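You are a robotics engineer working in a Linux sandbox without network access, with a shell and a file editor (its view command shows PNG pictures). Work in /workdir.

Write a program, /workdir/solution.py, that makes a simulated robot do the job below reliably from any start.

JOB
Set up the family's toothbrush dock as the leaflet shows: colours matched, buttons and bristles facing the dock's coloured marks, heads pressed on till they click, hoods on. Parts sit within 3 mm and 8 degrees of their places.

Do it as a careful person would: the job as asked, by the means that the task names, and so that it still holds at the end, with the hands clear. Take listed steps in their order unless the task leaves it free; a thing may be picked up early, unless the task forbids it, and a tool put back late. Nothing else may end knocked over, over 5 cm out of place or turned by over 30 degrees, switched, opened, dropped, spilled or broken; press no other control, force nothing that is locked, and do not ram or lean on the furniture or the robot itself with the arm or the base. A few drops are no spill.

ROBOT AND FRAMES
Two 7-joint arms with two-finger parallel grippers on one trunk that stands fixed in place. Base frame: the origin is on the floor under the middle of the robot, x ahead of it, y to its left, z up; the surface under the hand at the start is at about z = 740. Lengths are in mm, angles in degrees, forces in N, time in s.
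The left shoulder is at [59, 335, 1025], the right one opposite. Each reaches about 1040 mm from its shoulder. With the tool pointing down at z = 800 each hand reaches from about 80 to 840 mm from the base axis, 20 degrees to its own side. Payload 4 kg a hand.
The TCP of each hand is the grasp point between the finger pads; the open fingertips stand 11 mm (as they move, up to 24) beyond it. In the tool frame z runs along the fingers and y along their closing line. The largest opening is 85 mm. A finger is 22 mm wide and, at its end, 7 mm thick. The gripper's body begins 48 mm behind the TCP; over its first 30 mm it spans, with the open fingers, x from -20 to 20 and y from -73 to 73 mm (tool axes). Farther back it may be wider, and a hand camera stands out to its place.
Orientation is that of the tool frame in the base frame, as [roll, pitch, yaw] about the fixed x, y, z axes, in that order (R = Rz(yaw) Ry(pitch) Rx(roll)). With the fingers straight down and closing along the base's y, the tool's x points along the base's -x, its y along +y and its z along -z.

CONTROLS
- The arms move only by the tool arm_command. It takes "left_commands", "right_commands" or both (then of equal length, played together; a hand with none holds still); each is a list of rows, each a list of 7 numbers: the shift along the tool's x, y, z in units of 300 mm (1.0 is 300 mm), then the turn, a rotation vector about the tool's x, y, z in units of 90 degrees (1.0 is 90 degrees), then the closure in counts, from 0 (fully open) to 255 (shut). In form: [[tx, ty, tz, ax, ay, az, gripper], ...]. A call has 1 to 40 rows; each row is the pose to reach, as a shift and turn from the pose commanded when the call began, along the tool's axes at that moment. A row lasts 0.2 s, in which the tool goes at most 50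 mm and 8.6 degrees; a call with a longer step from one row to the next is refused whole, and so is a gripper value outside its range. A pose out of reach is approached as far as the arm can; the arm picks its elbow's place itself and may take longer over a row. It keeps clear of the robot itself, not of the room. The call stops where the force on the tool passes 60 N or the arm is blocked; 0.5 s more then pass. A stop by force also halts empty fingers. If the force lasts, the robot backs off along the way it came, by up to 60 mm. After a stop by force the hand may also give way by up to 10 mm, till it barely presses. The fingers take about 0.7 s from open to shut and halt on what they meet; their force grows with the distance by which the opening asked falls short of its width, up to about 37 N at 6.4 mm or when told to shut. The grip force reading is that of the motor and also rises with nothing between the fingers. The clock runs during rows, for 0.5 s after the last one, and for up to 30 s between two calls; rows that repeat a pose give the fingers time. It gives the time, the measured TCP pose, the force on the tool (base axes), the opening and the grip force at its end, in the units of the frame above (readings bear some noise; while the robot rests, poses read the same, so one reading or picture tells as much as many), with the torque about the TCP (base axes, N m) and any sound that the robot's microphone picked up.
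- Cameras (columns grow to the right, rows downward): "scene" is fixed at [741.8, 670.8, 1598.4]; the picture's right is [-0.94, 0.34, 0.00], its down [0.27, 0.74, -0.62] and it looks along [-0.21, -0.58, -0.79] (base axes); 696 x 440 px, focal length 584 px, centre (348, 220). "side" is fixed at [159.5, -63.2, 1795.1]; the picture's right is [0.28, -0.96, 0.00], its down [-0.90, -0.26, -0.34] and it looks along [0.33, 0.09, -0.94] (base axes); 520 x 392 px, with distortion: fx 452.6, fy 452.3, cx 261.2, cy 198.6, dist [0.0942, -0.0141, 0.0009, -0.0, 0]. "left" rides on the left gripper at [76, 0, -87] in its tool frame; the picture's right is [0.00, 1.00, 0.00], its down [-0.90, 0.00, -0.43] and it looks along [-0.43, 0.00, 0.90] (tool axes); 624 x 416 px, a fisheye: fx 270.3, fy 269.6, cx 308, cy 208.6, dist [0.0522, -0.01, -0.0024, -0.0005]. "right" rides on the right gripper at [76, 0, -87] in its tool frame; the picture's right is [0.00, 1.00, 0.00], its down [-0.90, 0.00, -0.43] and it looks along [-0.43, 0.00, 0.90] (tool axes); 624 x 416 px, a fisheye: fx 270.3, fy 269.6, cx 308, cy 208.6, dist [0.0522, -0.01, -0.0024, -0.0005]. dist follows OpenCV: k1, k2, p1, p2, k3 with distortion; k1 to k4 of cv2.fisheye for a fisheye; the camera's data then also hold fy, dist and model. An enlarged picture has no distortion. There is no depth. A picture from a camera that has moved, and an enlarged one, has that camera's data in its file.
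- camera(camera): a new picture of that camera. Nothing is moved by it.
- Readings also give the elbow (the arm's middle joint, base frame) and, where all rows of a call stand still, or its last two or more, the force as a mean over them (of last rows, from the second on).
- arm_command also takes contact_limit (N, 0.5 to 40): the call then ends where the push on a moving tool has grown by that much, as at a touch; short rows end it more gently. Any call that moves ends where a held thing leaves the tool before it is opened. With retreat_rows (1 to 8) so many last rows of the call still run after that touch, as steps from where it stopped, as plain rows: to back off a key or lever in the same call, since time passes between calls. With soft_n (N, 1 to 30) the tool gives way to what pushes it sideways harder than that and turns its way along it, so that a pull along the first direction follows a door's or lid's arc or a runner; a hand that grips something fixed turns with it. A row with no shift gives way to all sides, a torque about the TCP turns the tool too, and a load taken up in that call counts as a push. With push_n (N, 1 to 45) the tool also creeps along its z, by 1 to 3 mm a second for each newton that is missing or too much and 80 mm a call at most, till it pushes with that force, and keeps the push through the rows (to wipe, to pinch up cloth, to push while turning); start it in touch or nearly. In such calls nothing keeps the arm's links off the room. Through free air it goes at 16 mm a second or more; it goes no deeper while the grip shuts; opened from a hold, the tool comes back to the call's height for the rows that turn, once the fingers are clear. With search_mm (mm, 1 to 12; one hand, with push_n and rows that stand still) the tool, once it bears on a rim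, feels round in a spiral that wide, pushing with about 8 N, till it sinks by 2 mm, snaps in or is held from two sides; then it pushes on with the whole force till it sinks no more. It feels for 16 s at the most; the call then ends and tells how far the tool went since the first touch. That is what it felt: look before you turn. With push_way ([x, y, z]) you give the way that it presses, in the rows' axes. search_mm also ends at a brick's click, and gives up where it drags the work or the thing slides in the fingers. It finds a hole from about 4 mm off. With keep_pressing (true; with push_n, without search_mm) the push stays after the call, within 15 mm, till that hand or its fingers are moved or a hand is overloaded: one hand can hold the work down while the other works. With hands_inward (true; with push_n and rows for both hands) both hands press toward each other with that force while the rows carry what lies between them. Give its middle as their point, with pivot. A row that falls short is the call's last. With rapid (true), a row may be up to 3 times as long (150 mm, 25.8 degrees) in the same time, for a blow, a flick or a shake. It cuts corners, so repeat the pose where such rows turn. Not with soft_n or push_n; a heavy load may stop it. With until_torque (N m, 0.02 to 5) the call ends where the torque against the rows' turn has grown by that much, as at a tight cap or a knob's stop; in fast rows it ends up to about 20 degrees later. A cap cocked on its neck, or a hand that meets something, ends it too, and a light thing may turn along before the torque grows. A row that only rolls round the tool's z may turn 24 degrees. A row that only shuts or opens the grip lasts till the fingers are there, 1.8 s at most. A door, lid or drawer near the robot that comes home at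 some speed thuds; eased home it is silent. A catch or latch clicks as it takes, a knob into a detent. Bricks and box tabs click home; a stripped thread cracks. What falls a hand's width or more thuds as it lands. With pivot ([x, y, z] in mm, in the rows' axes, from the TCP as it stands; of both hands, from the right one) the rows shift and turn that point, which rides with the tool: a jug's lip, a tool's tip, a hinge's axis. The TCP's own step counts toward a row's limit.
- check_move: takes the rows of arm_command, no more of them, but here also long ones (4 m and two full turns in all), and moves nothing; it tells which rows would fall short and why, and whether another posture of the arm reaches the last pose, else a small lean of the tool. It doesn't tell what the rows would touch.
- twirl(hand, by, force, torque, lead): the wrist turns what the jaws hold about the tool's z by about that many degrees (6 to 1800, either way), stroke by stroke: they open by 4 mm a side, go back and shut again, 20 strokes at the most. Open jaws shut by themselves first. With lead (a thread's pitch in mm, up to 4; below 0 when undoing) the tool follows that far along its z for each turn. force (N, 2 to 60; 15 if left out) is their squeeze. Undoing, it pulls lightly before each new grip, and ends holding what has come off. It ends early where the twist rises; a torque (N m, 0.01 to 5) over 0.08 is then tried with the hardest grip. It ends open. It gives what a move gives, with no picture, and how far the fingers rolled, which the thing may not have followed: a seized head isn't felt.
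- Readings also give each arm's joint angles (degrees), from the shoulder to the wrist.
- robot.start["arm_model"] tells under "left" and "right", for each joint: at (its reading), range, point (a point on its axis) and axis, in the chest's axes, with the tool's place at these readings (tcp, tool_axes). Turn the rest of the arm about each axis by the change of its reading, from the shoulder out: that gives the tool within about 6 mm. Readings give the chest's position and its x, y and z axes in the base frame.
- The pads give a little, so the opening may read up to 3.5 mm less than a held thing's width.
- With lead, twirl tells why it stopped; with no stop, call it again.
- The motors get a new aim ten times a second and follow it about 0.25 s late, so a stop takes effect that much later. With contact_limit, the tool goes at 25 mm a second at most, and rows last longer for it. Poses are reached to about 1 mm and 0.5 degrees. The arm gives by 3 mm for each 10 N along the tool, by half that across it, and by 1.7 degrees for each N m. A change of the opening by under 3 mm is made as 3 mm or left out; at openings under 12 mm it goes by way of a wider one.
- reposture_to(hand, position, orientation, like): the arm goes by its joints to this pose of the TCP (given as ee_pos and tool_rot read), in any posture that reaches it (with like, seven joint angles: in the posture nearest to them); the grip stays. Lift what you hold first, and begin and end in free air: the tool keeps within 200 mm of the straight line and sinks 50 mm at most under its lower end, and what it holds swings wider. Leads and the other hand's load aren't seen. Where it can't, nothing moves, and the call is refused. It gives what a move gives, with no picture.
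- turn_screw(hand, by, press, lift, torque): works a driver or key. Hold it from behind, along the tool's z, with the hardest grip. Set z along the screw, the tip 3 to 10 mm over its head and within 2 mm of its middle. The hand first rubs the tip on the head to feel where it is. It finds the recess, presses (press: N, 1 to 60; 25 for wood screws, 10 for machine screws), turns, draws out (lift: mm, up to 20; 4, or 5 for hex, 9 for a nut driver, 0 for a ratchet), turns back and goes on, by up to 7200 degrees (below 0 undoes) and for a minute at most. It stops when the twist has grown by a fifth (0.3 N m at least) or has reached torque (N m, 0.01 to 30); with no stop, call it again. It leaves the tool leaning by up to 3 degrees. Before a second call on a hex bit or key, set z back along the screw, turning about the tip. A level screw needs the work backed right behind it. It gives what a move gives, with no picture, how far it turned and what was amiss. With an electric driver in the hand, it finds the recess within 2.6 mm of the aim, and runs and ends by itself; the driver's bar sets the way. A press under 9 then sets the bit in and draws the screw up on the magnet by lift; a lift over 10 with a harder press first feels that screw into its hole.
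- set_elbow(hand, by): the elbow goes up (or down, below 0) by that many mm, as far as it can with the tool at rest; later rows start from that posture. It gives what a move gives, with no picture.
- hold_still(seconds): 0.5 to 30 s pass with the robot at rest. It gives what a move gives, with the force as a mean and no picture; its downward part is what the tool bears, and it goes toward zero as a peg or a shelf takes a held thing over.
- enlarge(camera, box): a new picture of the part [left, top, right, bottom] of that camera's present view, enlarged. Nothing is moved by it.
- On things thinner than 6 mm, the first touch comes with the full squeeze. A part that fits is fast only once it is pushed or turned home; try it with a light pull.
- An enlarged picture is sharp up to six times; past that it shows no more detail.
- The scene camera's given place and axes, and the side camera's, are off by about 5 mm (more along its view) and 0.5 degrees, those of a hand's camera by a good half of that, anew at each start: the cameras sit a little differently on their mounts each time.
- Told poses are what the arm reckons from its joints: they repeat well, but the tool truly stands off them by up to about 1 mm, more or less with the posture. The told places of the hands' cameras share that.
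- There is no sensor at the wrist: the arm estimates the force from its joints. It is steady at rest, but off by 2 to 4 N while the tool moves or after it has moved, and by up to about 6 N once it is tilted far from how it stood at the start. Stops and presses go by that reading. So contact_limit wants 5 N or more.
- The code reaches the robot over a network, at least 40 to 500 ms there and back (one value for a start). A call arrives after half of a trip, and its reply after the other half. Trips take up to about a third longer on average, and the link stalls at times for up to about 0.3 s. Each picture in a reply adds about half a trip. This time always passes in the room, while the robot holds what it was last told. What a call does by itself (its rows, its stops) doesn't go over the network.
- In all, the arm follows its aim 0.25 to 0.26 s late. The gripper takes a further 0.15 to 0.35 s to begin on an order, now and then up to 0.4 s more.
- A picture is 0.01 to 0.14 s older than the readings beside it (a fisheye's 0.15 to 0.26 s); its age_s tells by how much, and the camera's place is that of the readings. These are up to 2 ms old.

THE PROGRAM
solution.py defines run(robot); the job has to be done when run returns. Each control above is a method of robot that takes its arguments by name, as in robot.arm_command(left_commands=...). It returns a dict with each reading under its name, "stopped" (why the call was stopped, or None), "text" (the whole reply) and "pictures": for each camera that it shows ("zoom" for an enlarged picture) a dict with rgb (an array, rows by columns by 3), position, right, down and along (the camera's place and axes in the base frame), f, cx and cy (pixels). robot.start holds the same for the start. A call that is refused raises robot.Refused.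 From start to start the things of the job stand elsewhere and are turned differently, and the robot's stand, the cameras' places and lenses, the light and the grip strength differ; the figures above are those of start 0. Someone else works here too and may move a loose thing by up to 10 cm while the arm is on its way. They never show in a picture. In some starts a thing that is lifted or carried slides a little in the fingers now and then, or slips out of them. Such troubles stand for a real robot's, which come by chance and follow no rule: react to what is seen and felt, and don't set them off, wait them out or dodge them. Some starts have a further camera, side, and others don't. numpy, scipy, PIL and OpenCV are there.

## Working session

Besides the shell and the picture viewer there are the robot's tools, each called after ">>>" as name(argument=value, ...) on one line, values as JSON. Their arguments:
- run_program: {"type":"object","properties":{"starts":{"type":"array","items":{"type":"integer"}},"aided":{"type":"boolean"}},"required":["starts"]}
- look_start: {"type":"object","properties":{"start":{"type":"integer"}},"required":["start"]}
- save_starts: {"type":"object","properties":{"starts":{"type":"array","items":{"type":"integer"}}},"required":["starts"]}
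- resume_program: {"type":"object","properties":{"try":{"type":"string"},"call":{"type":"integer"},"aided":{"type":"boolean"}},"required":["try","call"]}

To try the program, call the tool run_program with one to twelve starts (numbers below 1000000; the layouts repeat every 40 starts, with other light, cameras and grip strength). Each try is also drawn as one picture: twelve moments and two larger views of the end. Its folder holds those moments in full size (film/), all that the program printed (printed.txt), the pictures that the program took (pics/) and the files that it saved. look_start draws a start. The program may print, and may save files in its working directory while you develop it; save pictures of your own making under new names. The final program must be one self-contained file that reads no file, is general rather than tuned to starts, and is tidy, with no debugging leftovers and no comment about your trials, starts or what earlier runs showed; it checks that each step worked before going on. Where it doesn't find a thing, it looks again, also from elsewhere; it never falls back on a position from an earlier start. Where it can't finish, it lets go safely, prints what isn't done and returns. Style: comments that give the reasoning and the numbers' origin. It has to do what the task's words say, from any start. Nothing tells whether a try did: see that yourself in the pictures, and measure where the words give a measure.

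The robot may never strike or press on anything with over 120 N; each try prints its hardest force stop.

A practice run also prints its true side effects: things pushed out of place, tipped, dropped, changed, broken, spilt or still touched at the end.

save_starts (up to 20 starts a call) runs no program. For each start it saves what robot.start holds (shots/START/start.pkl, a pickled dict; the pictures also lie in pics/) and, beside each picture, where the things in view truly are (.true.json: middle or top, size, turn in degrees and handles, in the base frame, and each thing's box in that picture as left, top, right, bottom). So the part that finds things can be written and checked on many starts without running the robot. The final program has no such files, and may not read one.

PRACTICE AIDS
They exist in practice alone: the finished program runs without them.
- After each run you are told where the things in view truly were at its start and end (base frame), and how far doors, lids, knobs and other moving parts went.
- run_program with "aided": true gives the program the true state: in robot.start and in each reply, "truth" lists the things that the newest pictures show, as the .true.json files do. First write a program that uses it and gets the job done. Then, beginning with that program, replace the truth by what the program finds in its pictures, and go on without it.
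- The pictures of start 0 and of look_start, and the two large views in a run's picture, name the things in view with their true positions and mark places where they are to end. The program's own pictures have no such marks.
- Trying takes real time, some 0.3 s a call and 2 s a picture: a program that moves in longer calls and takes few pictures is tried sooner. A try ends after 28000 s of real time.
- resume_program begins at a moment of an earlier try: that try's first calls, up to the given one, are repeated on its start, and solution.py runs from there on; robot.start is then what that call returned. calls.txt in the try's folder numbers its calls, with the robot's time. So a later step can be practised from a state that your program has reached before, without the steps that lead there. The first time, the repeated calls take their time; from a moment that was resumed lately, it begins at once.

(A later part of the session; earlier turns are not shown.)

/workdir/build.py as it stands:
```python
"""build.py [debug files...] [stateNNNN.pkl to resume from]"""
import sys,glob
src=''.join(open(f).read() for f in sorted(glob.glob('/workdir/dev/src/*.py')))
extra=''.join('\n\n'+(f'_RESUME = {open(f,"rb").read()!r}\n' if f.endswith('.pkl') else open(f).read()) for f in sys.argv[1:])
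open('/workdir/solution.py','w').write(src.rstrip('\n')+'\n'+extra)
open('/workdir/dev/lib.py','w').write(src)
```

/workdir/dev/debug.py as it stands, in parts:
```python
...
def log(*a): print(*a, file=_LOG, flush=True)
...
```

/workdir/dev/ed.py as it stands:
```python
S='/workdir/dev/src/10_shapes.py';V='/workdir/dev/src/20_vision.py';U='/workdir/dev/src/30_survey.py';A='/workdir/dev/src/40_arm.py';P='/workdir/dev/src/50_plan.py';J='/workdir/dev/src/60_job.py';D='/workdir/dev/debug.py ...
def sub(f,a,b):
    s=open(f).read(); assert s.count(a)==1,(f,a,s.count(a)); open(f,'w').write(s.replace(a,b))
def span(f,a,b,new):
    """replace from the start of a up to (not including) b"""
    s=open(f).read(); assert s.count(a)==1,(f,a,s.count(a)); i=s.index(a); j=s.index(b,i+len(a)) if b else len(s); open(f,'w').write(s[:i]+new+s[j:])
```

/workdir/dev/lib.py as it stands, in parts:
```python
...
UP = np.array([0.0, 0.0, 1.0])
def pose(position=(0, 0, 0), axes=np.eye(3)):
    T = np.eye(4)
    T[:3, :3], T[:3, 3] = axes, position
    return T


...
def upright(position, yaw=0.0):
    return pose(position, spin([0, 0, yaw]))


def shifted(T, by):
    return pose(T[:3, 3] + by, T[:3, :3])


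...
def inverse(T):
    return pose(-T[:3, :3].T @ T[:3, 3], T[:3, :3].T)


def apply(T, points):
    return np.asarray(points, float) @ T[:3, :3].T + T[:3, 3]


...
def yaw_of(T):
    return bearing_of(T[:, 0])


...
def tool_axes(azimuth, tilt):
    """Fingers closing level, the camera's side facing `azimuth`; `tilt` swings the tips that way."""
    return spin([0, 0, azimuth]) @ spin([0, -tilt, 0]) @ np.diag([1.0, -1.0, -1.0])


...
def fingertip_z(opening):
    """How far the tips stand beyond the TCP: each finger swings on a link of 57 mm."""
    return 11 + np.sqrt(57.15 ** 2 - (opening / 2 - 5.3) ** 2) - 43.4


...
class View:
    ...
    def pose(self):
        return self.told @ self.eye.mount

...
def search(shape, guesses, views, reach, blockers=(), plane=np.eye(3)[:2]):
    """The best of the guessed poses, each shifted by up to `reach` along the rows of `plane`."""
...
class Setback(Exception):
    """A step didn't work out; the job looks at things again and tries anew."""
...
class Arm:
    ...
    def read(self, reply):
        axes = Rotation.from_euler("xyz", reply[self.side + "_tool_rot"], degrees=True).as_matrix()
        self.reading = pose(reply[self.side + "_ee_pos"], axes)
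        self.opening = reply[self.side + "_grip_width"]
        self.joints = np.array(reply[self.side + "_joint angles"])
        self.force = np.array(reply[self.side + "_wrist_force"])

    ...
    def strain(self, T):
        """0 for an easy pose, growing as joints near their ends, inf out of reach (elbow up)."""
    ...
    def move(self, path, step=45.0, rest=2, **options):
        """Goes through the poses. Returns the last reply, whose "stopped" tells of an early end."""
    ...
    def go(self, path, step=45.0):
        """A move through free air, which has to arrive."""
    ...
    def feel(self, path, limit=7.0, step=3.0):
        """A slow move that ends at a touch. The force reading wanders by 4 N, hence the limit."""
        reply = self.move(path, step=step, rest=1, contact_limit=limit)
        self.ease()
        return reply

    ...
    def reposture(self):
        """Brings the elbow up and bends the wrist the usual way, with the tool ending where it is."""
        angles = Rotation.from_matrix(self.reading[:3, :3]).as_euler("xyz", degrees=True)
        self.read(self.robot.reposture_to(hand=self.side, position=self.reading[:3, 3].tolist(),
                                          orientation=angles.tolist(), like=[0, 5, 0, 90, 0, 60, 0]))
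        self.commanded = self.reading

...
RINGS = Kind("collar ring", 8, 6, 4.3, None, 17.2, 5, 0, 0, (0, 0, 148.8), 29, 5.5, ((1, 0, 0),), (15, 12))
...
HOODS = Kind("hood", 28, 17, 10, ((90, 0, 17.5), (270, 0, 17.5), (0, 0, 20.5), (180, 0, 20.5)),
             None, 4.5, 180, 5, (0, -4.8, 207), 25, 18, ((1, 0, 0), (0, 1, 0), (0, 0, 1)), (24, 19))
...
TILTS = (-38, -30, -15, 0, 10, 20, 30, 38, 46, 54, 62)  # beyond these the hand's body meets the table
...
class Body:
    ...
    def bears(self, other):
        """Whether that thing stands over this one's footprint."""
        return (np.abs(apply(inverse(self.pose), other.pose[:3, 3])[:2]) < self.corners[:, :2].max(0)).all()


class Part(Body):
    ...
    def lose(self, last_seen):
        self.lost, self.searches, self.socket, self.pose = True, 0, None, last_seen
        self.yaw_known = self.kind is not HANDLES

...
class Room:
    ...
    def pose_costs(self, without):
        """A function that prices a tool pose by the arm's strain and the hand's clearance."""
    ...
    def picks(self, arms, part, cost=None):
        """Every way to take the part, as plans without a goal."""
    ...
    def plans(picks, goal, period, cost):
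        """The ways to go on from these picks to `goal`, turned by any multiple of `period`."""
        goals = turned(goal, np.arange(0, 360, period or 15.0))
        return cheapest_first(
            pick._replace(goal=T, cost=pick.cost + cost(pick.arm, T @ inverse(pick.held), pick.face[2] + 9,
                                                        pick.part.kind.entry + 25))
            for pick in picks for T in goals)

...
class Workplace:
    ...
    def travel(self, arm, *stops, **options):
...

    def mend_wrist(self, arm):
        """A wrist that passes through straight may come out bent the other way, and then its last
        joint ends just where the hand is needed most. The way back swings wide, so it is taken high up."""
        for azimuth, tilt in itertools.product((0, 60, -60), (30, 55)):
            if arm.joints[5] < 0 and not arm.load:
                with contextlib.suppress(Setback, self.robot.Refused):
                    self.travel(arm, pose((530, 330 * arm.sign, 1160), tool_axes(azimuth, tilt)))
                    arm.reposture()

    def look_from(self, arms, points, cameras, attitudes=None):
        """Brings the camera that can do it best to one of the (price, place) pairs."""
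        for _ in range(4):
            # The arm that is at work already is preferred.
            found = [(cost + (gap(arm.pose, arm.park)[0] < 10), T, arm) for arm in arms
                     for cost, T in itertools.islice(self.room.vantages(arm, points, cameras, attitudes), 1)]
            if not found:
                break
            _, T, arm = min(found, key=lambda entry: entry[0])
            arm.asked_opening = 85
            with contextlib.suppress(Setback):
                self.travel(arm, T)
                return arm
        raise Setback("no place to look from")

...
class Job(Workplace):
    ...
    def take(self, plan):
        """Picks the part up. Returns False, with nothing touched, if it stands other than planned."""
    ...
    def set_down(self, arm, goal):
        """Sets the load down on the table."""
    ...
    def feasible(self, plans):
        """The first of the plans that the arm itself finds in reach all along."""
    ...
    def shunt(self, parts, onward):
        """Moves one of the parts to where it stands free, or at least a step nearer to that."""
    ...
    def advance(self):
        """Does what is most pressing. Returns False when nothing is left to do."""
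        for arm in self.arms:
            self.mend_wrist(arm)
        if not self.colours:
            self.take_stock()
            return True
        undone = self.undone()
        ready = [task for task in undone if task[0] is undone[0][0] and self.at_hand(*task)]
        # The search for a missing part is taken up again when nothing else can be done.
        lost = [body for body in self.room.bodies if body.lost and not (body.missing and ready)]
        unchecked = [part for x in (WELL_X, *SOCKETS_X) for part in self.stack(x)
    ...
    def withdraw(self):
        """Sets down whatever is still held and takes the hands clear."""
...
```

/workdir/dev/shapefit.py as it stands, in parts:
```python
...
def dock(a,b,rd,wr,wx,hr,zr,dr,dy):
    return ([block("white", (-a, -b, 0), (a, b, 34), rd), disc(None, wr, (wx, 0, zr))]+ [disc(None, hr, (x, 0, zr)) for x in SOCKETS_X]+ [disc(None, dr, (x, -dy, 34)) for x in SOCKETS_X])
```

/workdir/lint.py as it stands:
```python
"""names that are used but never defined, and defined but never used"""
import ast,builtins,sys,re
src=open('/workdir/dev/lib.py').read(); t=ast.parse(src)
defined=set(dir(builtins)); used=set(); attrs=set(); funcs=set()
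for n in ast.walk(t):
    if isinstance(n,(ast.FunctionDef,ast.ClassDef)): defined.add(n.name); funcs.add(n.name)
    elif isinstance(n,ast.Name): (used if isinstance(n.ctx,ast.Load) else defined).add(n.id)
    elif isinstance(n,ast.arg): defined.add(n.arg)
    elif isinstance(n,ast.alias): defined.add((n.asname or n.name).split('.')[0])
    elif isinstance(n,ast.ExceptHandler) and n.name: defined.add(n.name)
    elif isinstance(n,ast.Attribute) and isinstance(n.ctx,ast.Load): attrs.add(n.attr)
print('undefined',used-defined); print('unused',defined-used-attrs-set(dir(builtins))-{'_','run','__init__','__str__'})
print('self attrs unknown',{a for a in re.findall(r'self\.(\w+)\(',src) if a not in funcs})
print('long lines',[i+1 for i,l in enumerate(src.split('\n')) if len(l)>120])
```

```bash
cd /workdir; grep -n "SOCKETS_X\b.*=\|WELL_X.*=" dev/src/10_shapes.py dev/src/00_head.py; grep -n "def fetch" -A32 dev/src/60_job.py; grep -n "^FILL" runs/032_start44/log.txt | head -12; ls runs/032_start44 | grep state | tr '\n' ' '; grep PARTS runs/032_start44/log.txt
```

```text
dev/src/10_shapes.py:73:SOCKETS_X = (-135.0, -75.0, -15.0, 45.0)
dev/src/10_shapes.py:74:WELL_X = 118.0
358:    def fetch(self, part, points):
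359-        """Pinches a part that can't be taken the usual way, wherever it allows, and lays it in the open."""
360-        without = [part] + [body for body in self.room.bodies if body.lost]
361-        middle, cost = points.mean(axis=0), self.room.pose_costs(without)
362-        if part.lost:
363-            axes = Rotation.align_vectors([np.linalg.svd(points - middle, full_matrices=False)[2][0]], [UP])[0]
364-            part.pose = pose(middle, axes.as_matrix()) @ pose(-part.kind.height / 2 * UP)
365-        spots = self.room.free_spots(part, [middle[:2], (500, middle[1])]) + self.room.free_spots(part)
366-        for _, arm, T, opening in self.room.pinches(self.arms, points, without)[:15]:
367-            ends = [shifted(T, (spot - middle) * (1, 1, 0)) for spot in spots if np.hypot(*(spot - middle)[:2]) > 25]
368-            end = min(ends, key=lambda E, arm=arm, T=T: cost(arm, E, 85, 40) + gap(E, T)[0] / 150, default=T)
369-            self.make_way(arm)
370-            if arm.can_follow(self.room.route(arm, arm.aim, T, hand_points(85), without=without)[::2] + [T, end]):
371-                break
372-        else:
373-            raise Setback(f"the {part} is out of the fingers' reach")
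374-        arm.asked_opening = opening
375-        self.travel(arm, shifted(T, 45 * UP), margin=8, without=without)
376-        arm.feel([T], step=5)
377-        arm.grip(0)
378-        if not 2 < arm.opening < opening - 3:
379-            arm.shunned.append(T)
380-            arm.grip(opening)
381-            arm.move([shifted(T, 45 * UP)], step=10)
382-            part.lose(part.pose)
383-            raise Setback(f"the fingers didn't close well on the {part}")
384-        arm.load, arm.held, part.gripped_at = part, inverse(arm.pose) @ part.pose, arm.opening
385-        self.travel(arm, shifted(end, 20 * UP), margin=9, without=without)
386-        self.lower(arm, without)
387-        part.lose(part.pose)
388-
389-    def lower(self, arm, without):
390-        """Goes down till the load or the fingers are on the table, and lets go."""
51:FILL beaker 118.0 call 65 real 109
84:FILL handle 45.0 call 91 real 147
120:FILL handle -15.0 call 119 real 186
158:FILL handle -75.0 call 149 real 226
198:FILL handle -135.0 call 181 real 272
234:FILL collar ring 45.0 call 209 real 307
268:FILL collar ring -15.0 call 235 real 346
300:FILL collar ring -15.0 call 263 real 378
338:FILL collar ring -15.0 call 297 real 421
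370:FILL collar ring -75.0 call 322 real 465
405:FILL collar ring -135.0 call 349 real 509
443:FILL collar ring -135.0 call 384 real 551
state0065.pkl state0088.pkl state0091.pkl state0113.pkl state0119.pkl state0143.pkl state0149.pkl state0175.pkl state0181.pkl state0203.pkl state0209.pkl state0232.pkl state0235.pkl state0263.pkl state0297.pkl state0319.pkl state0322.pkl state0346.pkl state0349.pkl state0384.pkl state0411.pkl state0416.pkl state0422.pkl state0459.pkl state0462.pkl state0469.pkl state0511.pkl state0514.pkl state0524.pkl state0565.pkl state0568.pkl state0579.pkl state0626.pkl state0630.pkl state0655.pkl state0658.pkl state0681.pkl state0684.pkl state0691.pkl state0716.pkl state0719.pkl state0729.pkl state0749.pkl state0774.pkl state0777.pkl state0780.pkl state0786.pkl state0789.pkl state0795.pkl state0798.pkl state0804.pkl state0807.pkl state0813.pkl state0816.pkl PARTS head [ 485 -292]; head [ 497 -243]; head [ 509 -195]; head [ 521 -146]; teal handle [682 337]; yellow handle [472 268]; red handle [570 352]; pink handle [634 445]; teal collar ring [389 -75]; yellow collar ring [475 -21]; red collar ring [530 142]; pink collar ring [404 211]; hood [ 656 -159]; hood [ 602 -169]; hood [522  78]; hood [693 -56]; beaker [742 117] dock (607.1 119.3 740.0 y-89.2 l0.0)
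```

```bash
cd /workdir; cat > /tmp/e.py <<'E'
import sys; sys.path.insert(0,'dev')
from ed import *
sub(S,'''WELL_X = 118.0
''','''WELL_X = 118.0
GAPS_X = (-105.0, -45.0, 15.0, 74.5)  # midway between the things that stand in the dock
''')
sub(J,'''        else:
            raise Setback(f"the {part} is out of the fingers' reach")
        arm.asked_opening = opening
''','''        else:
            return self.rake(part, points)
        arm.asked_opening = opening
''')
sub(J,'''    def lower(self, arm, without):
''','''    def rake(self, part, points):
        """Draws a part out from between two brushes, with the shut fingertips laid on it nearly level."""
        local = apply(inverse(self.dock.pose), points)
        x, y, _ = local.mean(axis=0)
        lane, top = min(GAPS_X, key=lambda gap_x: abs(gap_x - x)), local[:, 2].max()
        cost, ways = self.room.pose_costs([body for body in self.room.bodies if self.dock.bears(body)]), []
        for arm, side in itertools.product(self.arms, (1, -1)):
            axes = tool_axes(yaw_of(self.dock.pose) - 90 * side, TILTS[-1])
            # 8 mm past the row, the fingers' links are at the handles; 33 mm before it, a part can be gripped.
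            reach = max(side * y - 3, -8)
            path = [pose(apply(self.dock.pose, (lane, side * out, top + up)) - axes @ (-11, 0, fingertip_z(0)), axes)
                    for out, up in ((60, 8), (reach, 8), (reach, -5))]
            if abs(lane - x) < 15 and -16 < side * y < 28:
                ways.append((sum(cost(arm, T, 0, 0) for T in path), arm, path, side * (33 - side * y)))
        price, arm, path, pull = min(ways, key=lambda way: way[0], default=(np.inf, None, None, 0))
        if price == np.inf:
            raise Setback(f"the {part} is out of the fingers' reach")
        arm.asked_opening = 0
        self.travel(arm, path[0], margin=6)
        if not arm.feel(path[1:2])["stopped"]:
            arm.feel(path[2:])
            pressing = shifted(arm.aim, -1.2 * UP)  # some 5 N
            arm.move([pressing, shifted(pressing, pull * self.dock.pose[:3, 1])], step=4)
        part.lose(part.pose)
        arm.go([shifted(arm.aim, 8 * UP), path[0]], step=8)

    def lower(self, arm, without):
''')
E
python3 /tmp/e.py
cat > dev/hook30.py <<'E'
def _tip(job, x, d, z, tilt=62):
    """shut tool whose tips' lowest edge is at dock-local (x, d towards the robot, z over the dock's top)"""
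    sg = np.sign(apply(inverse(job.dock.pose), (0, 0, 740))[1])
    axes = tool_axes(yaw_of(job.dock.pose) - 90 * sg, tilt)
    return pose(apply(job.dock.pose, (x, sg * d, 34 + z)) - axes @ (-11, 0, fingertip_z(0)), axes)
def _plant(job, part, x, d):
    sg = np.sign(apply(inverse(job.dock.pose), (0, 0, 740))[1])
    goal = job.dock.pose @ upright((x, 33 * sg, 34), 0) if d < 40 else job.dock.pose @ upright((x, 70 * sg, 0), 25)
    for _ in range(3):
        plan = job.feasible(job.room.plans(job.room.picks(job.arms, part), goal, 90 * bool(part.kind.period), job.room.pose_costs([part])))
        if job.take(plan): break
    job.set_down(plan.arm, plan.goal); part.pose = plan.goal
    z, t = (2, 62) if d < 40 else (-32, 38)
    arm = min(job.arms, key=lambda a: a.strain(_tip(job, x, 10, 2, t))); log('strains', [a.strain(_tip(job, x, 10, 2, t)) for a in job.arms])
    arm.asked_opening = 0; o = 65 if d < 40 else 100
    job.travel(arm, _tip(job, x, o, 30, t), margin=6)
    arm.go([_tip(job, x, o, z, t)], step=8)
    arm.feel([_tip(job, x, d + (19 if part.kind is HOODS else 11.5), z, t)])
    arm.go([_tip(job, x, o, z, t)], step=8); arm.go([_tip(job, x, o, 40, t)], step=8)
    part.lose(job.dock.pose @ pose((x, sg * 60, 200)))
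def _until(job, part):
    for _ in range(14):
        try: job.advance()
        except Setback as e: print(e)
        if part.socket is not None: break
    print(part, 'socket', part.socket)
def _HOOK(job):
    rings = [p for p in job.parts if p.kind is RINGS]
    undone = job.undone
    for part, (x, d) in zip(rings, ((-45, 0), (15, 49), (74.5, -4), (-105, 16))):
        log('=== PLANT', part, x, d)
        try:
            _plant(job, part, x, d)
            job.undone = lambda: [t for t in undone() if t[0] is not RINGS or job.colours[t[1]] == part.colour]
            _until(job, part)
        except Exception: log(traceback.format_exc())
    job.withdraw()
E
python3 build.py; python3 lint.py; python3 build.py dev/debug.py runs/032_start44/state0209.pkl dev/hook30.py
```

```text
undefined set()
unused set()
self attrs unknown set()
long lines []
```

>>> resume_program(try="032_start44", call=209, aided=true)

```text
start 44: the program ran to its end; ended at 710 s after 183 calls; force stops 0; side effects: none; picture: runs/038_start44/film.png
truly, at the start (base frame, mm): toothbrush dock middle [607.0, 118.0, 757.0], turned -89.0 degrees; rinsing beaker middle [742.0, 115.0, 780.0], turned 44.0 degrees; teal toothbrush handle middle [682.0, 335.0, 825.0], turned -91.0 degrees; teal collar ring middle [388.0, -77.0, 744.0], turned -152.0 degrees; bristle hood middle [522.0, 77.0, 754.0], turned 18.0 degrees; pink toothbrush handle middle [635.0, 443.0, 825.0], turned -147.0 degrees; pink collar ring middle [405.0, 210.0, 744.0], turned -67.0 degrees; bristle hood middle [693.0, -58.0, 754.0], turned 172.0 degrees; yellow toothbrush handle middle [473.0, 267.0, 825.0], turned -43.0 degrees; yellow collar ring middle [475.0, -22.0, 744.0], turned 15.0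 degrees; bristle hood middle [655.0, -161.0, 754.0], turned -19.0 degrees; red toothbrush handle middle [570.0, 350.0, 825.0], turned -112.0 degrees; red collar ring middle [530.0, 141.0, 744.0], turned 39.0 degrees; bristle hood middle [601.0, -171.0, 754.0], turned 34.0 degrees; toothbrush head middle [518.0, -148.0, 793.0], turned -104.0 degrees; toothbrush head middle [506.0, -196.0, 793.0], turned -104.0 degrees
truly, at the end (base frame, mm): toothbrush dock middle [607.0, 118.0, 757.0], turned -89.0 degrees; rinsing beaker middle [608.0, 1.0, 802.0], turned -45.0 degrees; teal toothbrush handle middle [605.0, 254.0, 834.0], turned -89.0 degrees; teal collar ring middle [388.0, -77.0, 744.0], turned -152.0 degrees; bristle hood middle [523.0, 75.0, 754.0], turned 21.0 degrees; pink toothbrush handle middle [606.0, 193.0, 834.0], turned -90.0 degrees; pink collar ring middle [405.0, 210.0, 744.0], turned -67.0 degrees; bristle hood middle [693.0, -58.0, 754.0], turned 172.0 degrees; yellow toothbrush handle middle [606.0, 134.0, 834.0], turned -89.0 degrees; yellow collar ring middle [607.0, 134.0, 893.0], turned -8.0 degrees; bristle hood middle [655.0, -161.0, 754.0], turned -19.0 degrees; red toothbrush handle middle [607.0, 74.0, 834.0], turned -87.0 degrees; red collar ring middle [530.0, 141.0, 744.0], turned 39.0 degrees; bristle hood middle [601.0, -171.0, 754.0], turned 34.0 degrees; toothbrush head middle [518.0, -148.0, 793.0], turned -104.0 degrees; toothbrush head middle [506.0, -196.0, 793.0], turned -104.0 degrees
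the yellow collar ring slipped out of the fingers
yellow collar ring socket -15.0
```

```bash
cd /workdir; grep -v "^    fit" runs/038_start44/log.txt | cut -c1-170 | grep -v "look_from\|circle_round" | head -150
```

```text
=== PLANT teal collar ring -45 0
Traceback (most recent call last):
  File "solution.py", line 2473, in _HOOK
    _plant(job, part, x, d)
    ~~~~~~^^^^^^^^^^^^^^^^^
  File "solution.py", line 2451, in _plant
    if job.take(plan): break
       ~~~~~~~~^^^^^^
  File "solution.py", line 2341, in g
    t = before(self, *a, **k)
  File "solution.py", line 2375, in <lambda>
    _wrap(Job, 'take', before=lambda s, p: f'  TAKE {p.part} {_s(p.part.pose)} {p.arm.side} face {np.array(p.face)} tilt {p.tilt} open {p.opening} cost {p.cost:.1f} goal 
                                                     ^^^^^^
AttributeError: 'NoneType' object has no attribute 'part'

=== PLANT yellow collar ring 15 49
        truth dock [607 118 757] y-89 t0; rinsing beaker [608   1 802] y-45 t0; teal handle [605 254 834] y-89 t0; teal ring [388 -77 744] y-152 t0; bristle hood [522  77
   check failed left: : row 8, 9,  row 8: joint 1 at its end (1 is at the shoulder); short by 9.0 mm and 1.0 degrees; another posture of the arm reaches the last pos
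   check failed left: : row 9, 10, row 9: joint 1 at its end (1 is at the shoulder); short by 29.0 mm and 5.0 degrees; another posture of the arm reaches the last po
   check failed left: : row 7, 8,  row 7: joint 1 at its end (1 is at the shoulder); short by 48.0 mm and 11.0 degrees; another posture of the arm reaches the last p
   check failed left: : row 28, 29 row 28: joint 1 at its end (1 is at the shoulder); short by 11.0 mm and 2.0 degrees; another posture of the arm reaches the last p
   check failed left: : row 7, 8,  row 7: joint 1 at its end (1 is at the shoulder); short by 45.0 mm and 6.0 degrees; another posture of the arm reaches the last po
   check failed left: : row 7, 8,  row 7: joint 1 at its end (1 is at the shoulder); short by 50.0 mm and 4.0 degrees; another posture of the arm reaches the last po
   check failed left: : row 7, 8,  row 7: joint 1 at its end (1 is at the shoulder); short by 60.0 mm and 5.0 degrees; another posture of the arm reaches the last po
   check failed left: : row 11, 12 row 11: joint 1 at its end (1 is at the shoulder); short by 90.0 mm and 14.0 degrees; another posture of the arm reaches the last 
      #9 l park (399.4 480.4 1029.0 az-0 t0) e[-0.6  0.4 -1. ] w85.2 F[-0.1 -1.7 -1.2] J[ 98 -43  79 100  42  90 -23]
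      elbow left J[ 98 -43  79 100  42  90 -23]
  TAKE yellow collar ring (475.2 -21.0 740.0 y0.0 l0.0) right face [105.    0.   17.2] tilt 20 open 33.2 cost 5.7 goal (537.6 104.0 739.2 y-49.1 l0.0)
      #13 r take (475.4 -24.4 813.0 az105 t20) e[-0.7 -0.3 -0.6] w32.8 F[ 0.6 -0.1  0.3] J[  7  45 -28  96   0  37  78]
      #15 r reach_for (476.0 -24.1 794.5 az105 t20) e[ 0.5  0.2 -0.1] w32.8 F[0.4 0.7 0.3] J[  7  47 -28  97   1  35  78]
      #16 r reach_for (476.0 -24.0 769.4 az105 t20) e[ 0.5  0.3 -0.2] w32.8 F[0.1 0.6 0.2] J[  7  50 -28  97   2  32  79]
      #18 r grip (476.1 -24.1 769.8 az105 t20) e w17.2 F[0.1 0.6 0.2] J[  7  50 -28  97   2  32  78]
      #19 r take (475.7 -24.1 784.2 az105 t20) e[-0.1  0.1  0.5] w17.2 F[ 0.8  0.4 -1.7] J[  7  49 -28  97   1  34  78]
  SETDOWN (537.6 104.0 739.2 y-49.1 l0.0) call 19
        truth yellow ring [475 -22 758] y15 t0
      #21 r set_down (535.7 101.3 796.8 az56 t20) e[-0.3 -0.1 -0.3] w17.2 F[ 0.2  0.6 -1.6] J[38 48 -3 86 -8 26 23]
        truth yellow ring [537 103 771] y-34 t0
      #23 r set_down (536.1 100.7 777.3 az56 t21) e[-0.  -0.3 -0.5] w17.2 F[ 0.5  0.5 -1.2] J[37 50 -4 87 -8 24 24]
      #24 r set_down (537.0 101.5 769.7 az56 t21) e[0.9 0.5 3.9] w17.2 F[0.3 0.5 0. ] J[37 51 -4 87 -8 23 24] STOP the force on the tool changed by as much
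        truth yellow ring [538 103 744] y-34 t0
      #25 r grip (537.0 101.5 769.7 az56 t21) e w27.2 F[ 0.3  0.6 -0.4] J[37 51 -4 87 -8 23 24]
      #26 r let_go (537.4 101.8 794.6 az56 t21) e[ 0.4  0.3 -0.1] w27.2 F[-0.5  0.6 -1.5] J[37 48 -4 86 -8 26 24]
strains [np.float64(0.04247921295687591), np.float64(5.489273107472662)]
      #28 r _plant (500.9 103.9 829.1 az1 t38) e[-0.4  0.4 -0.2] w0.0 F[ 1.1  0.6 -1.7] J[ 90  56  52  97 -23  21 -41]
      #29 r _plant (501.0 103.5 767.1 az1 t38) e[-0.3 -0.  -0.2] w0.0 F[ 1.3 -0.7 -0.3] J[ 88  62  48  97 -26  14 -42]
        truth yellow ring [558 104 744] y-34 t0
      #30 r _plant (537.3 104.6 767.9 az1 t38) e[-3.5  0.5  0.6] w0.0 F[-4.2  0.3 -0.3] J[ 82  62  46  93 -25  15 -40]
      #31 r _plant (537.3 104.5 768.2 az1 t38) e[ 0.  -0.1  0.3] w0.0 F[ 0.8  0.4 -1.7] J[ 82  62  46  93 -25  15 -40]
      #32 r _plant (501.3 103.1 767.5 az1 t38) e[ 0.  -0.4  0.2] w0.0 F[ 1.3  0.8 -2.5] J[ 87  61  47  98 -25  14 -42]
      #33 r _plant (500.8 103.5 839.4 az1 t38) e[-0.5 -0.   0.1] w0.0 F[ 1.3  0.8 -2.9] J[ 90  54  52  97 -22  21 -41]
FIND yellow collar ring (547.6 104.2 939.2 y-89.1 l0.0) call 33 real 324
      #37 r park (400.0 -480.1 1029.4 az-0 t0) e[-0.  -0.1 -0.6] w85.2 F[ 0.6  0.8 -0.6] J[ 21  14  56 100 -12  73  38]
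      elbow right J[ 21  14  56 100 -12  73  38]
   check failed left: : row 6, 7,  row 6: joint 1 at its end (1 is at the shoulder); short by 4.0 mm and 0.0 degrees; another posture of the arm reaches the last pos
      elbow left J[165 -34 134  88  26  68 -35]
   check failed left: : row 6, 7,  row 6: joint 1 at its end (1 is at the shoulder); short by 5.0 mm and 0.0 degrees; another posture of the arm reaches the last pos
!! SETBACK the left hand can't get there call 44
   check failed left: : row 7, 8,  row 7: joint 1 at its end (1 is at the shoulder); short by 32.0 mm and 2.0 degrees; another posture of the arm reaches the last po
      elbow left J[168 -33 140  88  22  67 -32]
   check failed left: : row 7, 8,  row 7: joint 1 at its end (1 is at the shoulder); short by 31.0 mm and 2.0 degrees; another posture of the arm reaches the last po
!! SETBACK the left hand can't get there call 47
   check failed left: : row 6, 7,  row 6: joint 1 at its end (1 is at the shoulder); short by 6.0 mm and 0.0 degrees; another posture of the arm reaches the last pos
      elbow left J[173 -31 149  88  17  66 -28]
   check failed left: : row 6, 7,  row 6: joint 1 at its end (1 is at the shoulder); short by 6.0 mm and 0.0 degrees; another posture of the arm reaches the last pos
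!! SETBACK the left hand can't get there call 50
   check failed left: : row 6, 7,  row 6: joint 1 at its end (1 is at the shoulder); short by 6.0 mm and 0.0 degrees; another posture of the arm reaches the last pos
      elbow left J[173 -31 149  88  17  66 -28]
   check failed left: : row 6, 7,  row 6: joint 1 at its end (1 is at the shoulder); short by 6.0 mm and 0.0 degrees; another posture of the arm reaches the last pos
!! SETBACK the left hand can't get there call 53
!! SETBACK no place to look from call 53
  suspects [(0.97, [558.0, 105.0, 740.0]), (0.34, [466.0, -319.0, 740.0])] lost: ['yellow collar ring']
   check failed left: : row 8, 9,  row 8: joint 1 at its end (1 is at the shoulder); short by 3.0 mm and 1.0 degrees; another posture of the arm reaches the last pos
      elbow left J[173 -31 149  88  17  66 -28]
   check failed left: : row 8, 9,  row 8: joint 1 at its end (1 is at the shoulder); short by 3.0 mm and 1.0 degrees; another posture of the arm reaches the last pos
!! SETBACK the left hand can't get there call 56
   check failed left: : row 10, 11 row 10: joint 1 at its end (1 is at the shoulder); short by 19.0 mm and 5.0 degrees; another posture of the arm reaches the last p
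      elbow left J[173 -31 149  88  17  66 -28]
   check failed left: : row 10, 11 row 10: joint 1 at its end (1 is at the shoulder); short by 19.0 mm and 5.0 degrees; another posture of the arm reaches the last p
!! SETBACK the left hand can't get there call 59
   check failed left: : row 9, 10, row 9: joint 1 at its end (1 is at the shoulder); short by 12.0 mm and 2.0 degrees; another posture of the arm reaches the last po
      elbow left J[173 -31 149  88  17  66 -28]
   check failed left: : row 9, 10, row 9: joint 1 at its end (1 is at the shoulder); short by 12.0 mm and 2.0 degrees; another posture of the arm reaches the last po
!! SETBACK the left hand can't get there call 62
   check failed left: : row 8, 9,  row 8: joint 1 at its end (1 is at the shoulder); short by 9.0 mm and 3.0 degrees; another posture of the arm reaches the last pos
      elbow left J[173 -31 149  88  17  66 -28]
   check failed left: : row 8, 9,  row 8: joint 1 at its end (1 is at the shoulder); short by 9.0 mm and 3.0 degrees; another posture of the arm reaches the last pos
!! SETBACK the left hand can't get there call 65
!! SETBACK no place to look from call 65
   check failed left: : row 7, 8,  row 7: joint 1 at its end (1 is at the shoulder); short by 39.0 mm and 0.0 degrees; another posture of the arm reaches the last po
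      elbow left J[166 -42 135  93  33  59 -41]
   check failed left: : row 7, 8,  row 7: joint 1 at its end (1 is at the shoulder); short by 39.0 mm and 0.0 degrees; another posture of the arm reaches the last po
!! SETBACK the left hand can't get there call 71
   check failed left: : row 7, 8,  row 7: joint 1 at its end (1 is at the shoulder); short by 40.0 mm and 2.0 degrees; another posture of the arm reaches the last po
      elbow left J[173 -38 148  92  23  56 -32]
   check failed left: : row 7, 8,  row 7: joint 1 at its end (1 is at the shoulder); short by 41.0 mm and 3.0 degrees; another posture of the arm reaches the last po
!! SETBACK the left hand can't get there call 74
   check failed left: : row 6, 7,  row 6: joint 1 at its end (1 is at the shoulder); short by 4.0 mm and 0.0 degrees; another posture of the arm reaches the last pos
      elbow left J[173 -38 148  92  23  56 -32]
   check failed left: : row 6, 7,  row 6: joint 1 at its end (1 is at the shoulder); short by 4.0 mm and 0.0 degrees; another posture of the arm reaches the last pos
!! SETBACK the left hand can't get there call 77
   check failed left: : row 7, 8,  row 7: joint 1 at its end (1 is at the shoulder); short by 19.0 mm and 2.0 degrees; another posture of the arm reaches the last po
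      elbow left J[173 -38 148  92  23  56 -32]
   check failed left: : row 7, 8,  row 7: joint 1 at its end (1 is at the shoulder); short by 19.0 mm and 2.0 degrees; another posture of the arm reaches the last po
!! SETBACK the left hand can't get there call 80
!! SETBACK no place to look from call 80
  FOUND yellow collar ring lost=False (559.0 105.7 740.4 y0.1 l0.0)
FILL collar ring -15.0 call 80 real 373
  DRAG yellow collar ring lost=False n64 [559.  105.6 744.3] [17.  17.3  8. ] call 80
      #81 l park (401.4 479.6 1030.3 az-0 t0) e[ 1.4 -0.4  0.3] w85.2 F[-2.3 -4.7 -1.1] J[108 -15 124 100  13  73  12]
      elbow left J[108 -15 124 100  13  73  12]
      #86 r fetch (545.8 105.6 813.3 az-180 t-15) e[-0.8  0.   0.3] w22.4 F[ 0.1  0.1 -1.2] J[ 40  53 -14  71  29  50 115]
      #87 r fetch (547.2 105.6 768.5 az-180 t-15) e[0.6 0.  0.5] w22.4 F[0.5 0.8 0.1] J[ 40  57 -12  72  30  45 113]
      #88 r grip (547.1 105.6 768.4 az-180 t-15) e w16.4 F[0.4 0.8 0.1] J[ 40  57 -12  72  30  45 113]
        truth bristle hood [523  75 754] y21 t0; yellow ring [507  94 748] y112 t90
      #90 r fetch (464.0 111.8 778.0 az-180 t-15) e[ 54.4   3.9 -10. ] w0.0 F[ 1.6 -0.4 -0.2] J[ 48  50  -9  84  30  40 104] STOP the held thing left the tool; the comman
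!! SETBACK the yellow collar ring slipped out of the fingers call 90
FIND yellow collar ring (476.0 111.9 750.0 y0.1 l0.1) call 90 real 396
  suspects [(0.92, [507.0, 97.0, 740.0]), (0.4, [474.0, -250.0, 756.0]), (0.33, [467.0, -318.0, 740.0]), (0.24, [463.0, -294.0, 756.0])] lost: ['yellow collar ring']
  FOUND yellow collar ring lost=False (510.8 96.3 747.8 y-158.4 l91.6)
FILL collar ring -15.0 call 108 real 432
  DRAG yellow collar ring lost=False n64 [507.1  95.  747.7] [13.1 18.7 17.1] call 108
      #109 r park (398.6 -479.8 1029.5 az0 t0) e[-1.4  0.2 -0.5] w85.2 F[0.6 0.9 0.2] J[  0  10  29 100  -5  71  30]
      elbow right J[  0  10  29 100  -5  71  30]
      #113 l fetch (504.4 102.1 810.8 az-75 t0) e[-0.8  0.4 -0.5] w18.0 F[-1.6  0.3  2.1] J[176 -51 130  95  46  56  12]
      #114 l fetch (504.9 101.3 766.8 az-75 t-0) e[-0.3 -0.4  0.5] w18.0 F[-1.6 -1.1  0.8] J[176 -57 129  96  54  54   7]
        truth yellow ring [506  93 748] y104 t91
      #115 l grip (505.0 101.4 766.9 az-75 t-0) e w8.4 F[-2.  -0.8  1.4] J[175 -57 129  96  54  54   7]
      #117 l fetch (420.4 114.7 785.9 az-75 t0) e[ 0.2 -0.  -0.4] w8.4 F[-1.4 -2.   0.5] J[174 -49 128 112  54  47  -3]
      #118 l lower (420.4 114.9 766.9 az-75 t0) e[0.2 0.2 0.6] w8.4 F[-1.8 -2.4  1.4] J[175 -51 130 113  57  45  -5]
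        truth yellow ring [421 107 748] y105 t90
      #119 l grip (420.4 114.9 766.9 az-75 t0) e w18.8 F[-2.  -2.6  0.9] J[175 -51 130 113  57  45  -5]
      #120 l let_go (420.4 114.4 791.8 az-75 t0) e[ 0.1 -0.4  0.2] w18.8 F[-2.8 -3.2 -0.6] J[173 -49 126 112  54  48  -3]
FIND yellow collar ring (426.2 109.7 747.8 y-157.9 l91.3) call 120 real 463
  suspects [(0.99, [421.0, 108.0, 740.0])] lost: ['yellow collar ring']
  FOUND yellow collar ring lost=False (425.5 109.2 747.9 y-165.4 l92.2)
FILL collar ring -15.0 call 138 real 498
      #139 l park (400.6 479.8 1030.4 az-0 t0) e[ 0.6 -0.2  0.4] w85.2 F[-0.6 -2.   0. ] J[102 -18 113 100  17  73   7]
      elbow left J[102 -18 113 100  17  73   7]
  TAKE yellow collar ring (425.5 109.2 747.9 y-165.4 l92.2) right face [ 0.   0.  17.2] tilt -30 open 33.2 cost 6.9 goal (611.0 -273.0 751.8 y91.1 l0.0)
      #144 r take (414.6 105.7 814.7 az-165 t-30) e[ 0.  -0.7 -0.5] w33.2 F[ 1.7  1.2 -1.6] J[ 62  40  -1 106  63  26  76]
      #146 r reach_for (412.2 104.3 796.6 az-165 t-30) e[-0.4 -0.2  0. ] w33.2 F[ 1.4  0.4 -0.9] J[ 64  42   2 107  66  22  72]
      #147 r reach_for (413.1 104.3 771.5 az-165 t-30) e[ 0.5 -0.2 -0.1] w33.2 F[ 0.6  0.1 -0.4] J[ 66  45   6 108  71  18  65]
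      #149 r grip (412.8 104.3 771.8 az-165 t-30) e w16.8 F[ 0.6  0.4 -0.5] J[ 67  46   6 108  71  19  65]
      #150 r take (412.9 104.3 785.5 az-165 t-30) e[ 0.1 -0.1 -0.1] w16.8 F[ 0.9  0.6 -2.6] J[ 65  44   4 107  69  21  69]
  SETDOWN (611.0 -273.0 751.8 y91.1 l0.0) call 150
        truth yellow ring [422 106 762] y103 t90
      #153 r set_down (609.6 -295.5 792.4 az88 t60) e[-0.5  0.5 -1.3] w16.8 F[-0.1  1.1 -0.1] J[-45  77 -48  73 -10  62 115]
        truth yellow ring [ 611 -273  784] y38 t2
      #155 r set_down (610.3 -295.6 774.6 az88 t60) e[0.1 0.5 0.7] w16.8 F[-1.3 -0.7 -1.4] J[-45  79 -47  72  -9  61 116]
      #156 r set_down (610.8 -295.9 761.9 az88 t60) e[0.6 0.2 0. ] w16.8 F[-0.5  0.3  1. ] J[-45  81 -47  71  -9  61 117]
```

```bash
cd /workdir; python3 - <<'E'
import glob,re
for f in sorted(glob.glob('runs/0[23]*/log.txt')):
    L=open(f).read().split('\n')
    J=[(l.split()[1],list(map(int,re.search(r'J\[([^\]]*)\]',l).group(1).split()))) for l in L if l.startswith('      #') and 'J[' in l]
    if not J: continue
    neg=[(s,j) for s,j in J if j[1]<0]; mir=[(s,j) for s,j in J if abs(j[2])>90]
    j1=sum('joint 1 at its end' in l for l in L)
    if neg or mir or j1: print(f.split('/')[1], len(J), 'J2<0', len(neg), '|J3|>90', len(mir), 'j1 fails', j1, 'cant', sum("can't get there" in l for l in L), neg[0] if neg else '', mir[0] if mir else '')
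E
grep -n "^      # *[0-9]* l \|elbow left" runs/032_start44/log.txt | sed -n '30,75p' | cut -c1-170
```

```text
023_start10 307 J2<0 0 |J3|>90 2 j1 fails 0 cant 0  ('l', [66, 27, 98, 122, -18, 37, -20])
023_start7 354 J2<0 0 |J3|>90 1 j1 fails 0 cant 0  ('l', [-77, 42, -96, 97, -138, -89, 158])
023_start8 398 J2<0 1 |J3|>90 1 j1 fails 0 cant 0 ('l', [32, -7, 4, 123, 12, 75, -137]) ('r', [-45, 50, -96, 89, 30, 73, 44])
024_start11 460 J2<0 0 |J3|>90 1 j1 fails 0 cant 0  ('l', [-92, 50, -100, 113, 29, 60, 46])
024_start6 425 J2<0 0 |J3|>90 2 j1 fails 0 cant 0  ('l', [-99, 53, -107, 118, 30, 62, 42])
025_start16 310 J2<0 0 |J3|>90 2 j1 fails 0 cant 0  ('l', [-64, 49, -100, 109, 12, 55, 57])
025_start17 351 J2<0 0 |J3|>90 2 j1 fails 0 cant 0  ('l', [54, 20, 110, 124, -20, 65, -83])
025_start19 2088 J2<0 0 |J3|>90 19 j1 fails 0 cant 0  ('r', [-77, 41, -95, 97, -140, -88, 159])
026_start19 2 J2<0 0 |J3|>90 2 j1 fails 0 cant 0  ('r', [-78, 38, -98, 88, -142, -96, 162])
027_start51 380 J2<0 0 |J3|>90 1 j1 fails 0 cant 0  ('l', [-94, 43, -94, 113, 20, 57, 55])
027_start53 370 J2<0 0 |J3|>90 7 j1 fails 0 cant 0  ('r', [0, 100, -100, 58, 57, 43, 54])
031_start48 353 J2<0 1 |J3|>90 0 j1 fails 0 cant 0 ('l', [28, -3, 16, 119, 12, 74, -137]) 
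031_start50 194 J2<0 0 |J3|>90 1 j1 fails 0 cant 0  ('l', [68, 23, 96, 122, -9, 35, -30])
031_start62 356 J2<0 0 |J3|>90 2 j1 fails 0 cant 0  ('l', [-104, 38, -98, 119, 13, 54, 62])
031_start63 317 J2<0 0 |J3|>90 28 j1 fails 0 cant 0  ('r', [-68, 30, -92, 108, 17, 71, 76])
031_start64 350 J2<0 0 |J3|>90 1 j1 fails 0 cant 0  ('l', [-80, 44, -98, 113, 14, 41, 45])
032_start44 410 J2<0 147 |J3|>90 85 j1 fails 83 cant 2 ('l', [106, -16, 120, 100, 14, 72, 11]) ('l', [106, -16, 120, 100, 14, 72, 11])
032_start50 338 J2<0 0 |J3|>90 2 j1 fails 0 cant 0  ('l', [68, 23, 96, 122, -11, 35, -29])
032_start55 356 J2<0 0 |J3|>90 1 j1 fails 0 cant 0  ('r', [77, 25, 111, 95, 139, -70, -143])
032_start57 358 J2<0 0 |J3|>90 7 j1 fails 0 cant 0  ('l', [44, 24, 106, 122, -25, 67, -91])
038_start44 71 J2<0 18 |J3|>90 16 j1 fails 32 cant 12 ('l', [98, -43, 79, 100, 42, 90, -23]) ('l', [165, -34, 134, 88, 26, 68, -35])
89:      #97 l take (568.9 357.7 919.7 az-82 t20) e[0.2 0.1 1.5] w42.4 F[ 0.5 -3.3  1.1] J[126 -71  83  87  57  84  47]
91:      #99 l reach_for (569.2 357.5 932.7 az-82 t20) e[-0.1  0.3 -0.4] w42.4 F[-1.8 -2.7 -2.7] J[126 -70  83  86  56  85  47]
92:      #100 l reach_for (569.3 356.9 871.8 az-82 t20) e[ 0.  -0.3 -0.6] w42.4 F[ 0.1 -1.7  0. ] J[126 -75  86  90  61  79  46]
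94:      #102 l grip (569.4 356.8 872.1 az-82 t20) e w25.6 F[ 0.1 -1.8  0. ] J[126 -75  86  90  61  79  46]
95:      #103 l take (569.0 356.8 886.2 az-82 t20) e[-0.3 -0.1  0.1] w25.2 F[-1.2 -3.9 -3.8] J[126 -75  85  90  60  81  46]
98:      #105 l carry_to_dock (605.6 79.1 933.3 az-59 t20) e[ 0.6 -0.2 -0.2] w25.2 F[-1.4  0.3 -2.2] J[159 -61  96  86  61  66  -3]
105:      #108 l put (604.4 80.1 935.0 az-60 t20) e[-0.6  0.3  0.6] w25.2 F[-0.5 -2.2 -2.4] J[159 -60  96  86  61  67  -3]
106:      #109 l put (604.9 79.9 926.2 az-60 t20) e[-0.1  0.1 -0.2] w25.2 F[-0.2 -3.  -0.4] J[159 -61  97  86  62  66  -3]
107:      #110 l put (605.1 80.1 895.1 az-59 t20) e[0.1 0.3 1.2] w25.2 F[ 0.4 -1.6  2.9] J[159 -63  99  89  65  62  -5]
108:      #111 l put (605.1 79.9 895.1 az-59 t20) e[ 0.  -0.2  0. ] w25.2 F[ 0.3 -1.3  1.4] J[159 -63  99  89  65  62  -5]
110:      #112 l grip (605.1 79.9 895.1 az-59 t20) e w35.6 F[-0.1 -1.1  1.1] J[159 -63  99  89  65  62  -5]
111:      #113 l let_go (605.1 80.3 943.5 az-59 t20) e[0.  0.3 0.4] w35.6 F[ 0.6 -1.  -2.4] J[159 -60  96  85  61  67  -3]
113:      #115 l look_from (459.3 155.3 954.3 az-60 t30) e[-0.8 -0.4 -0. ] w85.2 F[ 0.6 -1.6  1. ] J[130 -54  80 122  62  50 -14]
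117:      #118 l look_from (447.6 93.1 1004.4 az-60 t30) e[ 0.6  0.4 -0.1] w85.2 F[ 0.  -1.2 -0.5] J[138 -48  77 116  56  53 -19]
121:      #121 l look_from (362.6 290.7 995.8 az-90 t30) e[0.2 0.1 0.1] w85.2 F[-0.4 -3.7 -0.2] J[112 -73  57 117  43  84  29]
124:      #124 l look_from (390.5 231.3 1022.9 az-105 t0) e[-0.4  0.5  0.1] w85.2 F[0.1 0.3 0.1] J[139 -51  69 105  47  96  31]
128:      #128 l take (471.5 273.1 918.4 az-73 t20) e[ 0.2 -0.5 -0.5] w42.4 F[-1.3 -2.2 -0.3] J[124 -67  78 113  60  72  14]
130:      #130 l reach_for (471.1 273.5 932.3 az-72 t20) e[-0.6 -0.  -0.2] w42.4 F[-2.1 -3.2 -1.7] J[123 -66  76 112  58  74  14]
131:      #131 l reach_for (471.5 273.7 872.9 az-72 t20) e[-0.2  0.2  0.2] w42.4 F[ 0.1 -3.2  0.3] J[124 -70  83 116  65  68  12]
133:      #133 l grip (472.0 273.9 872.7 az-72 t20) e w25.6 F[ 1.  -2.7 -0.1] J[124 -70  83 116  65  68  12]
134:      #134 l take (471.9 273.5 886.6 az-72 t20) e[ 0.1 -0.2 -0.2] w25.6 F[ 0.3 -1.6 -2.1] J[124 -70  81 115  64  70  12]
137:      #136 l carry_to_dock (610.4 140.3 933.8 az-119 t20) e[ 0.4 -0.  -0.5] w25.6 F[-0.9 -4.1 -2.4] J[162 -74  83  61  60  98  71]
144:      #139 l put (609.2 140.4 922.0 az-119 t20) e[-0.   0.   0.7] w25.6 F[-1.2 -2.3 -2.3] J[161 -75  83  63  60  96  70]
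145:      #140 l put (609.3 140.1 913.4 az-119 t20) e[ 0.1 -0.3  0.1] w25.6 F[ 0.  -1.4 -1.9] J[160 -76  84  64  61  95  70]
146:      #141 l put (609.2 140.5 881.9 az-119 t20) e[-0.   0.1  1.1] w25.6 F[-0.9 -2.8  2.7] J[160 -78  85  66  62  92  70]
148:      #142 l grip (609.3 140.5 881.0 az-119 t20) e w35.6 F[-0.9 -2.9  0.1] J[160 -78  85  66  62  92  70]
149:      #143 l let_go (609.0 139.9 926.0 az-119 t20) e[-0.3 -0.5 -0.2] w35.6 F[ 0.  -2.1 -4. ] J[161 -75  83  63  60  96  71]
151:      #145 l look_from (468.4 217.8 1003.9 az-90 t30) e[-1.2 -0.7 -0.6] w85.2 F[ 0.2 -3.6 -1.9] J[128 -68  68 102  48  79  32]
155:      #148 l look_from (494.3 199.6 1030.8 az-120 t0) e[ 0.5 -0.2 -0.3] w85.2 F[-1.6 -0.9  0.1] J[152 -54  80  85  54 101  56]
159:      #151 l look_from (473.4 463.9 995.6 az-60 t30) e[ 0.4 -0.3 -0. ] w85.2 F[-0.5 -4.  -0.3] J[ 97 -70  70  99  48  81  36]
162:      #154 l look_from (542.3 590.9 995.9 az-60 t30) e[ 0.4 -0.  -0. ] w85.2 F[-0.4 -2.8  0.3] J[104 -73  76  69  52  94  57]
166:      #158 l take (633.3 450.8 918.0 az-86 t20) e[0.2 0.1 0.1] w42.8 F[-2.  -2.4  0.2] J[130 -76  83  62  61  96  69]
168:      #160 l reach_for (634.1 450.2 932.8 az-86 t20) e[-0.1  0.  -0.4] w42.8 F[-1.  -3.4 -2.3] J[131 -74  83  61  60  97  69]
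169:      #161 l reach_for (633.7 450.3 872.8 az-86 t20) e[-0.5  0.1  0.2] w42.8 F[-0.5 -1.1  1.9] J[129 -79  85  66  63  92  69]
171:      #163 l grip (633.6 450.4 873.2 az-86 t20) e w25.6 F[-0.5 -2.   0.5] J[129 -79  85  66  63  91  68]
172:      #164 l take (633.9 450.8 886.8 az-86 t20) e[ 0.   0.4 -0.1] w25.6 F[ 0.2 -1.6 -2.4] J[129 -78  85  65  63  92  68]
176:      #167 l carry_to_dock (600.4 197.1 933.6 az-29 t20) e[ 0.  -0.5 -0.1] w25.6 F[ 1.3 -1.8  1.8] J[145 -55  96  98  66  63 -32]
183:      #170 l put (600.7 197.9 921.5 az-29 t20) e[ 0.  -0.3 -0.1] w25.6 F[ 0.6 -1.1  1.3] J[146 -55  98  99  68  62 -34]
184:      #171 l put (600.2 198.2 913.0 az-29 t20) e[-0.5  0.  -0.6] w25.6 F[-2.  -2.6  0.1] J[146 -56  98 100  69  61 -34]
185:      #172 l put (600.5 198.0 882.5 az-29 t20) e[-0.2 -0.2  1.4] w25.6 F[-1.5  0.6  3.4] J[146 -58 101 102  72  58 -36]
186:      #173 l put (600.5 198.0 882.5 az-29 t20) e[0. 0. 0.] w25.6 F[-1.1  0.5  0.7] J[146 -58 101 102  72  58 -36]
188:      #174 l grip (600.5 198.0 882.5 az-29 t20) e w35.6 F[-1.   0.4  0.5] J[146 -58 101 102  72  58 -36]
189:      #175 l let_go (600.5 198.1 942.1 az-29 t20) e[ 0.   0.1 -0.3] w35.6 F[-0.7 -2.4 -1.4] J[145 -54  95  97  66  64 -32]
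191:      #177 l look_from (458.6 276.1 954.8 az-60 t30) e[ 0.1  0.5 -0.1] w85.2 F[ 2.9 -3.8 -0.7] J[113 -66  71 120  59  63   2]
195:      #180 l look_from (444.0 212.1 1004.6 az-60 t30) e[-0.4 -0.5  0.4] w85.2 F[ 0.3 -1.4 -2.6] J[119 -58  67 118  54  62  -6]
199:      #183 l look_from (520.4 356.5 995.2 az-60 t30) e[-0.2  0.3 -0.5] w85.2 F[-0.3 -2.   1.6] J[112 -69  69 102  55  76  19]
```

```bash
cd /workdir; cat > /tmp/e.py <<'E'
import sys; sys.path.insert(0,'dev')
from ed import *
span(J,'''    def mend_wrist(self, arm):''','''                with contextlib.suppress(Setback, self.robot.Refused):
                    self.travel(arm, pose((530''','''    def mend_posture(self, arm):
        """A shoulder or wrist that passes through straight may come out bent the other way, and then a
        joint ends just where the hand is needed most. The way back swings wide, so it is taken high up."""
        for azimuth, tilt in itertools.product((0, 60, -60), (30, 55)):
            if min(arm.joints[[1, 5]]) < 0 and not arm.load:
''')
sub(J,'self.mend_wrist(arm)','self.mend_posture(arm)')
sub(A,'"""Brings the elbow up and bends the wrist the usual way, with the tool ending where it is."""','"""Brings the elbow up and bends shoulder and wrist the usual way, with the tool ending where it is."""')
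E
python3 /tmp/e.py
python3 - <<'E'
s=open('dev/hook30.py').read()
s=s.replace("        try:\n            _plant(","        try:\n            for a in job.arms: job.mend_posture(a); log('JOINTS', a.joints)\n            _plant(")
s=s.replace("""    for _ in range(3):
        plan = job.feasible(job.room.plans(job.room.picks(job.arms, part), goal, 90 * bool(part.kind.period), job.room.pose_costs([part])))
        if job.take(plan): break
""","""    for _ in range(4):
        onward = functools.partial(job.room.plans, goal=goal, period=90 * bool(part.kind.period), cost=job.room.pose_costs([part]))
        plan = job.feasible(onward(job.room.picks(job.arms, part)))
        if not plan: job.shunt([part], onward)
        elif job.take(plan): break
""")
s=s.replace("zip(rings, ((-45, 0), (15, 49), (74.5, -4), (-105, 16)))","zip(rings[::-1], ((-45, 0), (74.5, -4), (15, 49), (-105, 16)))")
open('dev/hook30.py','w').write(s)
E
python3 build.py; python3 lint.py; python3 build.py dev/debug.py runs/032_start44/state0209.pkl dev/hook30.py; tail -22 runs/038_start44/log.txt | cut -c1-150 | grep -i "plant\|error"
```

```text
undefined set()
unused set()
self attrs unknown set()
long lines []
AttributeError: 'NoneType' object has no attribute 'part'
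=== PLANT pink collar ring -105 16
    _plant(job, part, x, d)
  File "solution.py", line 2451, in _plant
AttributeError: 'NoneType' object has no attribute 'part'
```

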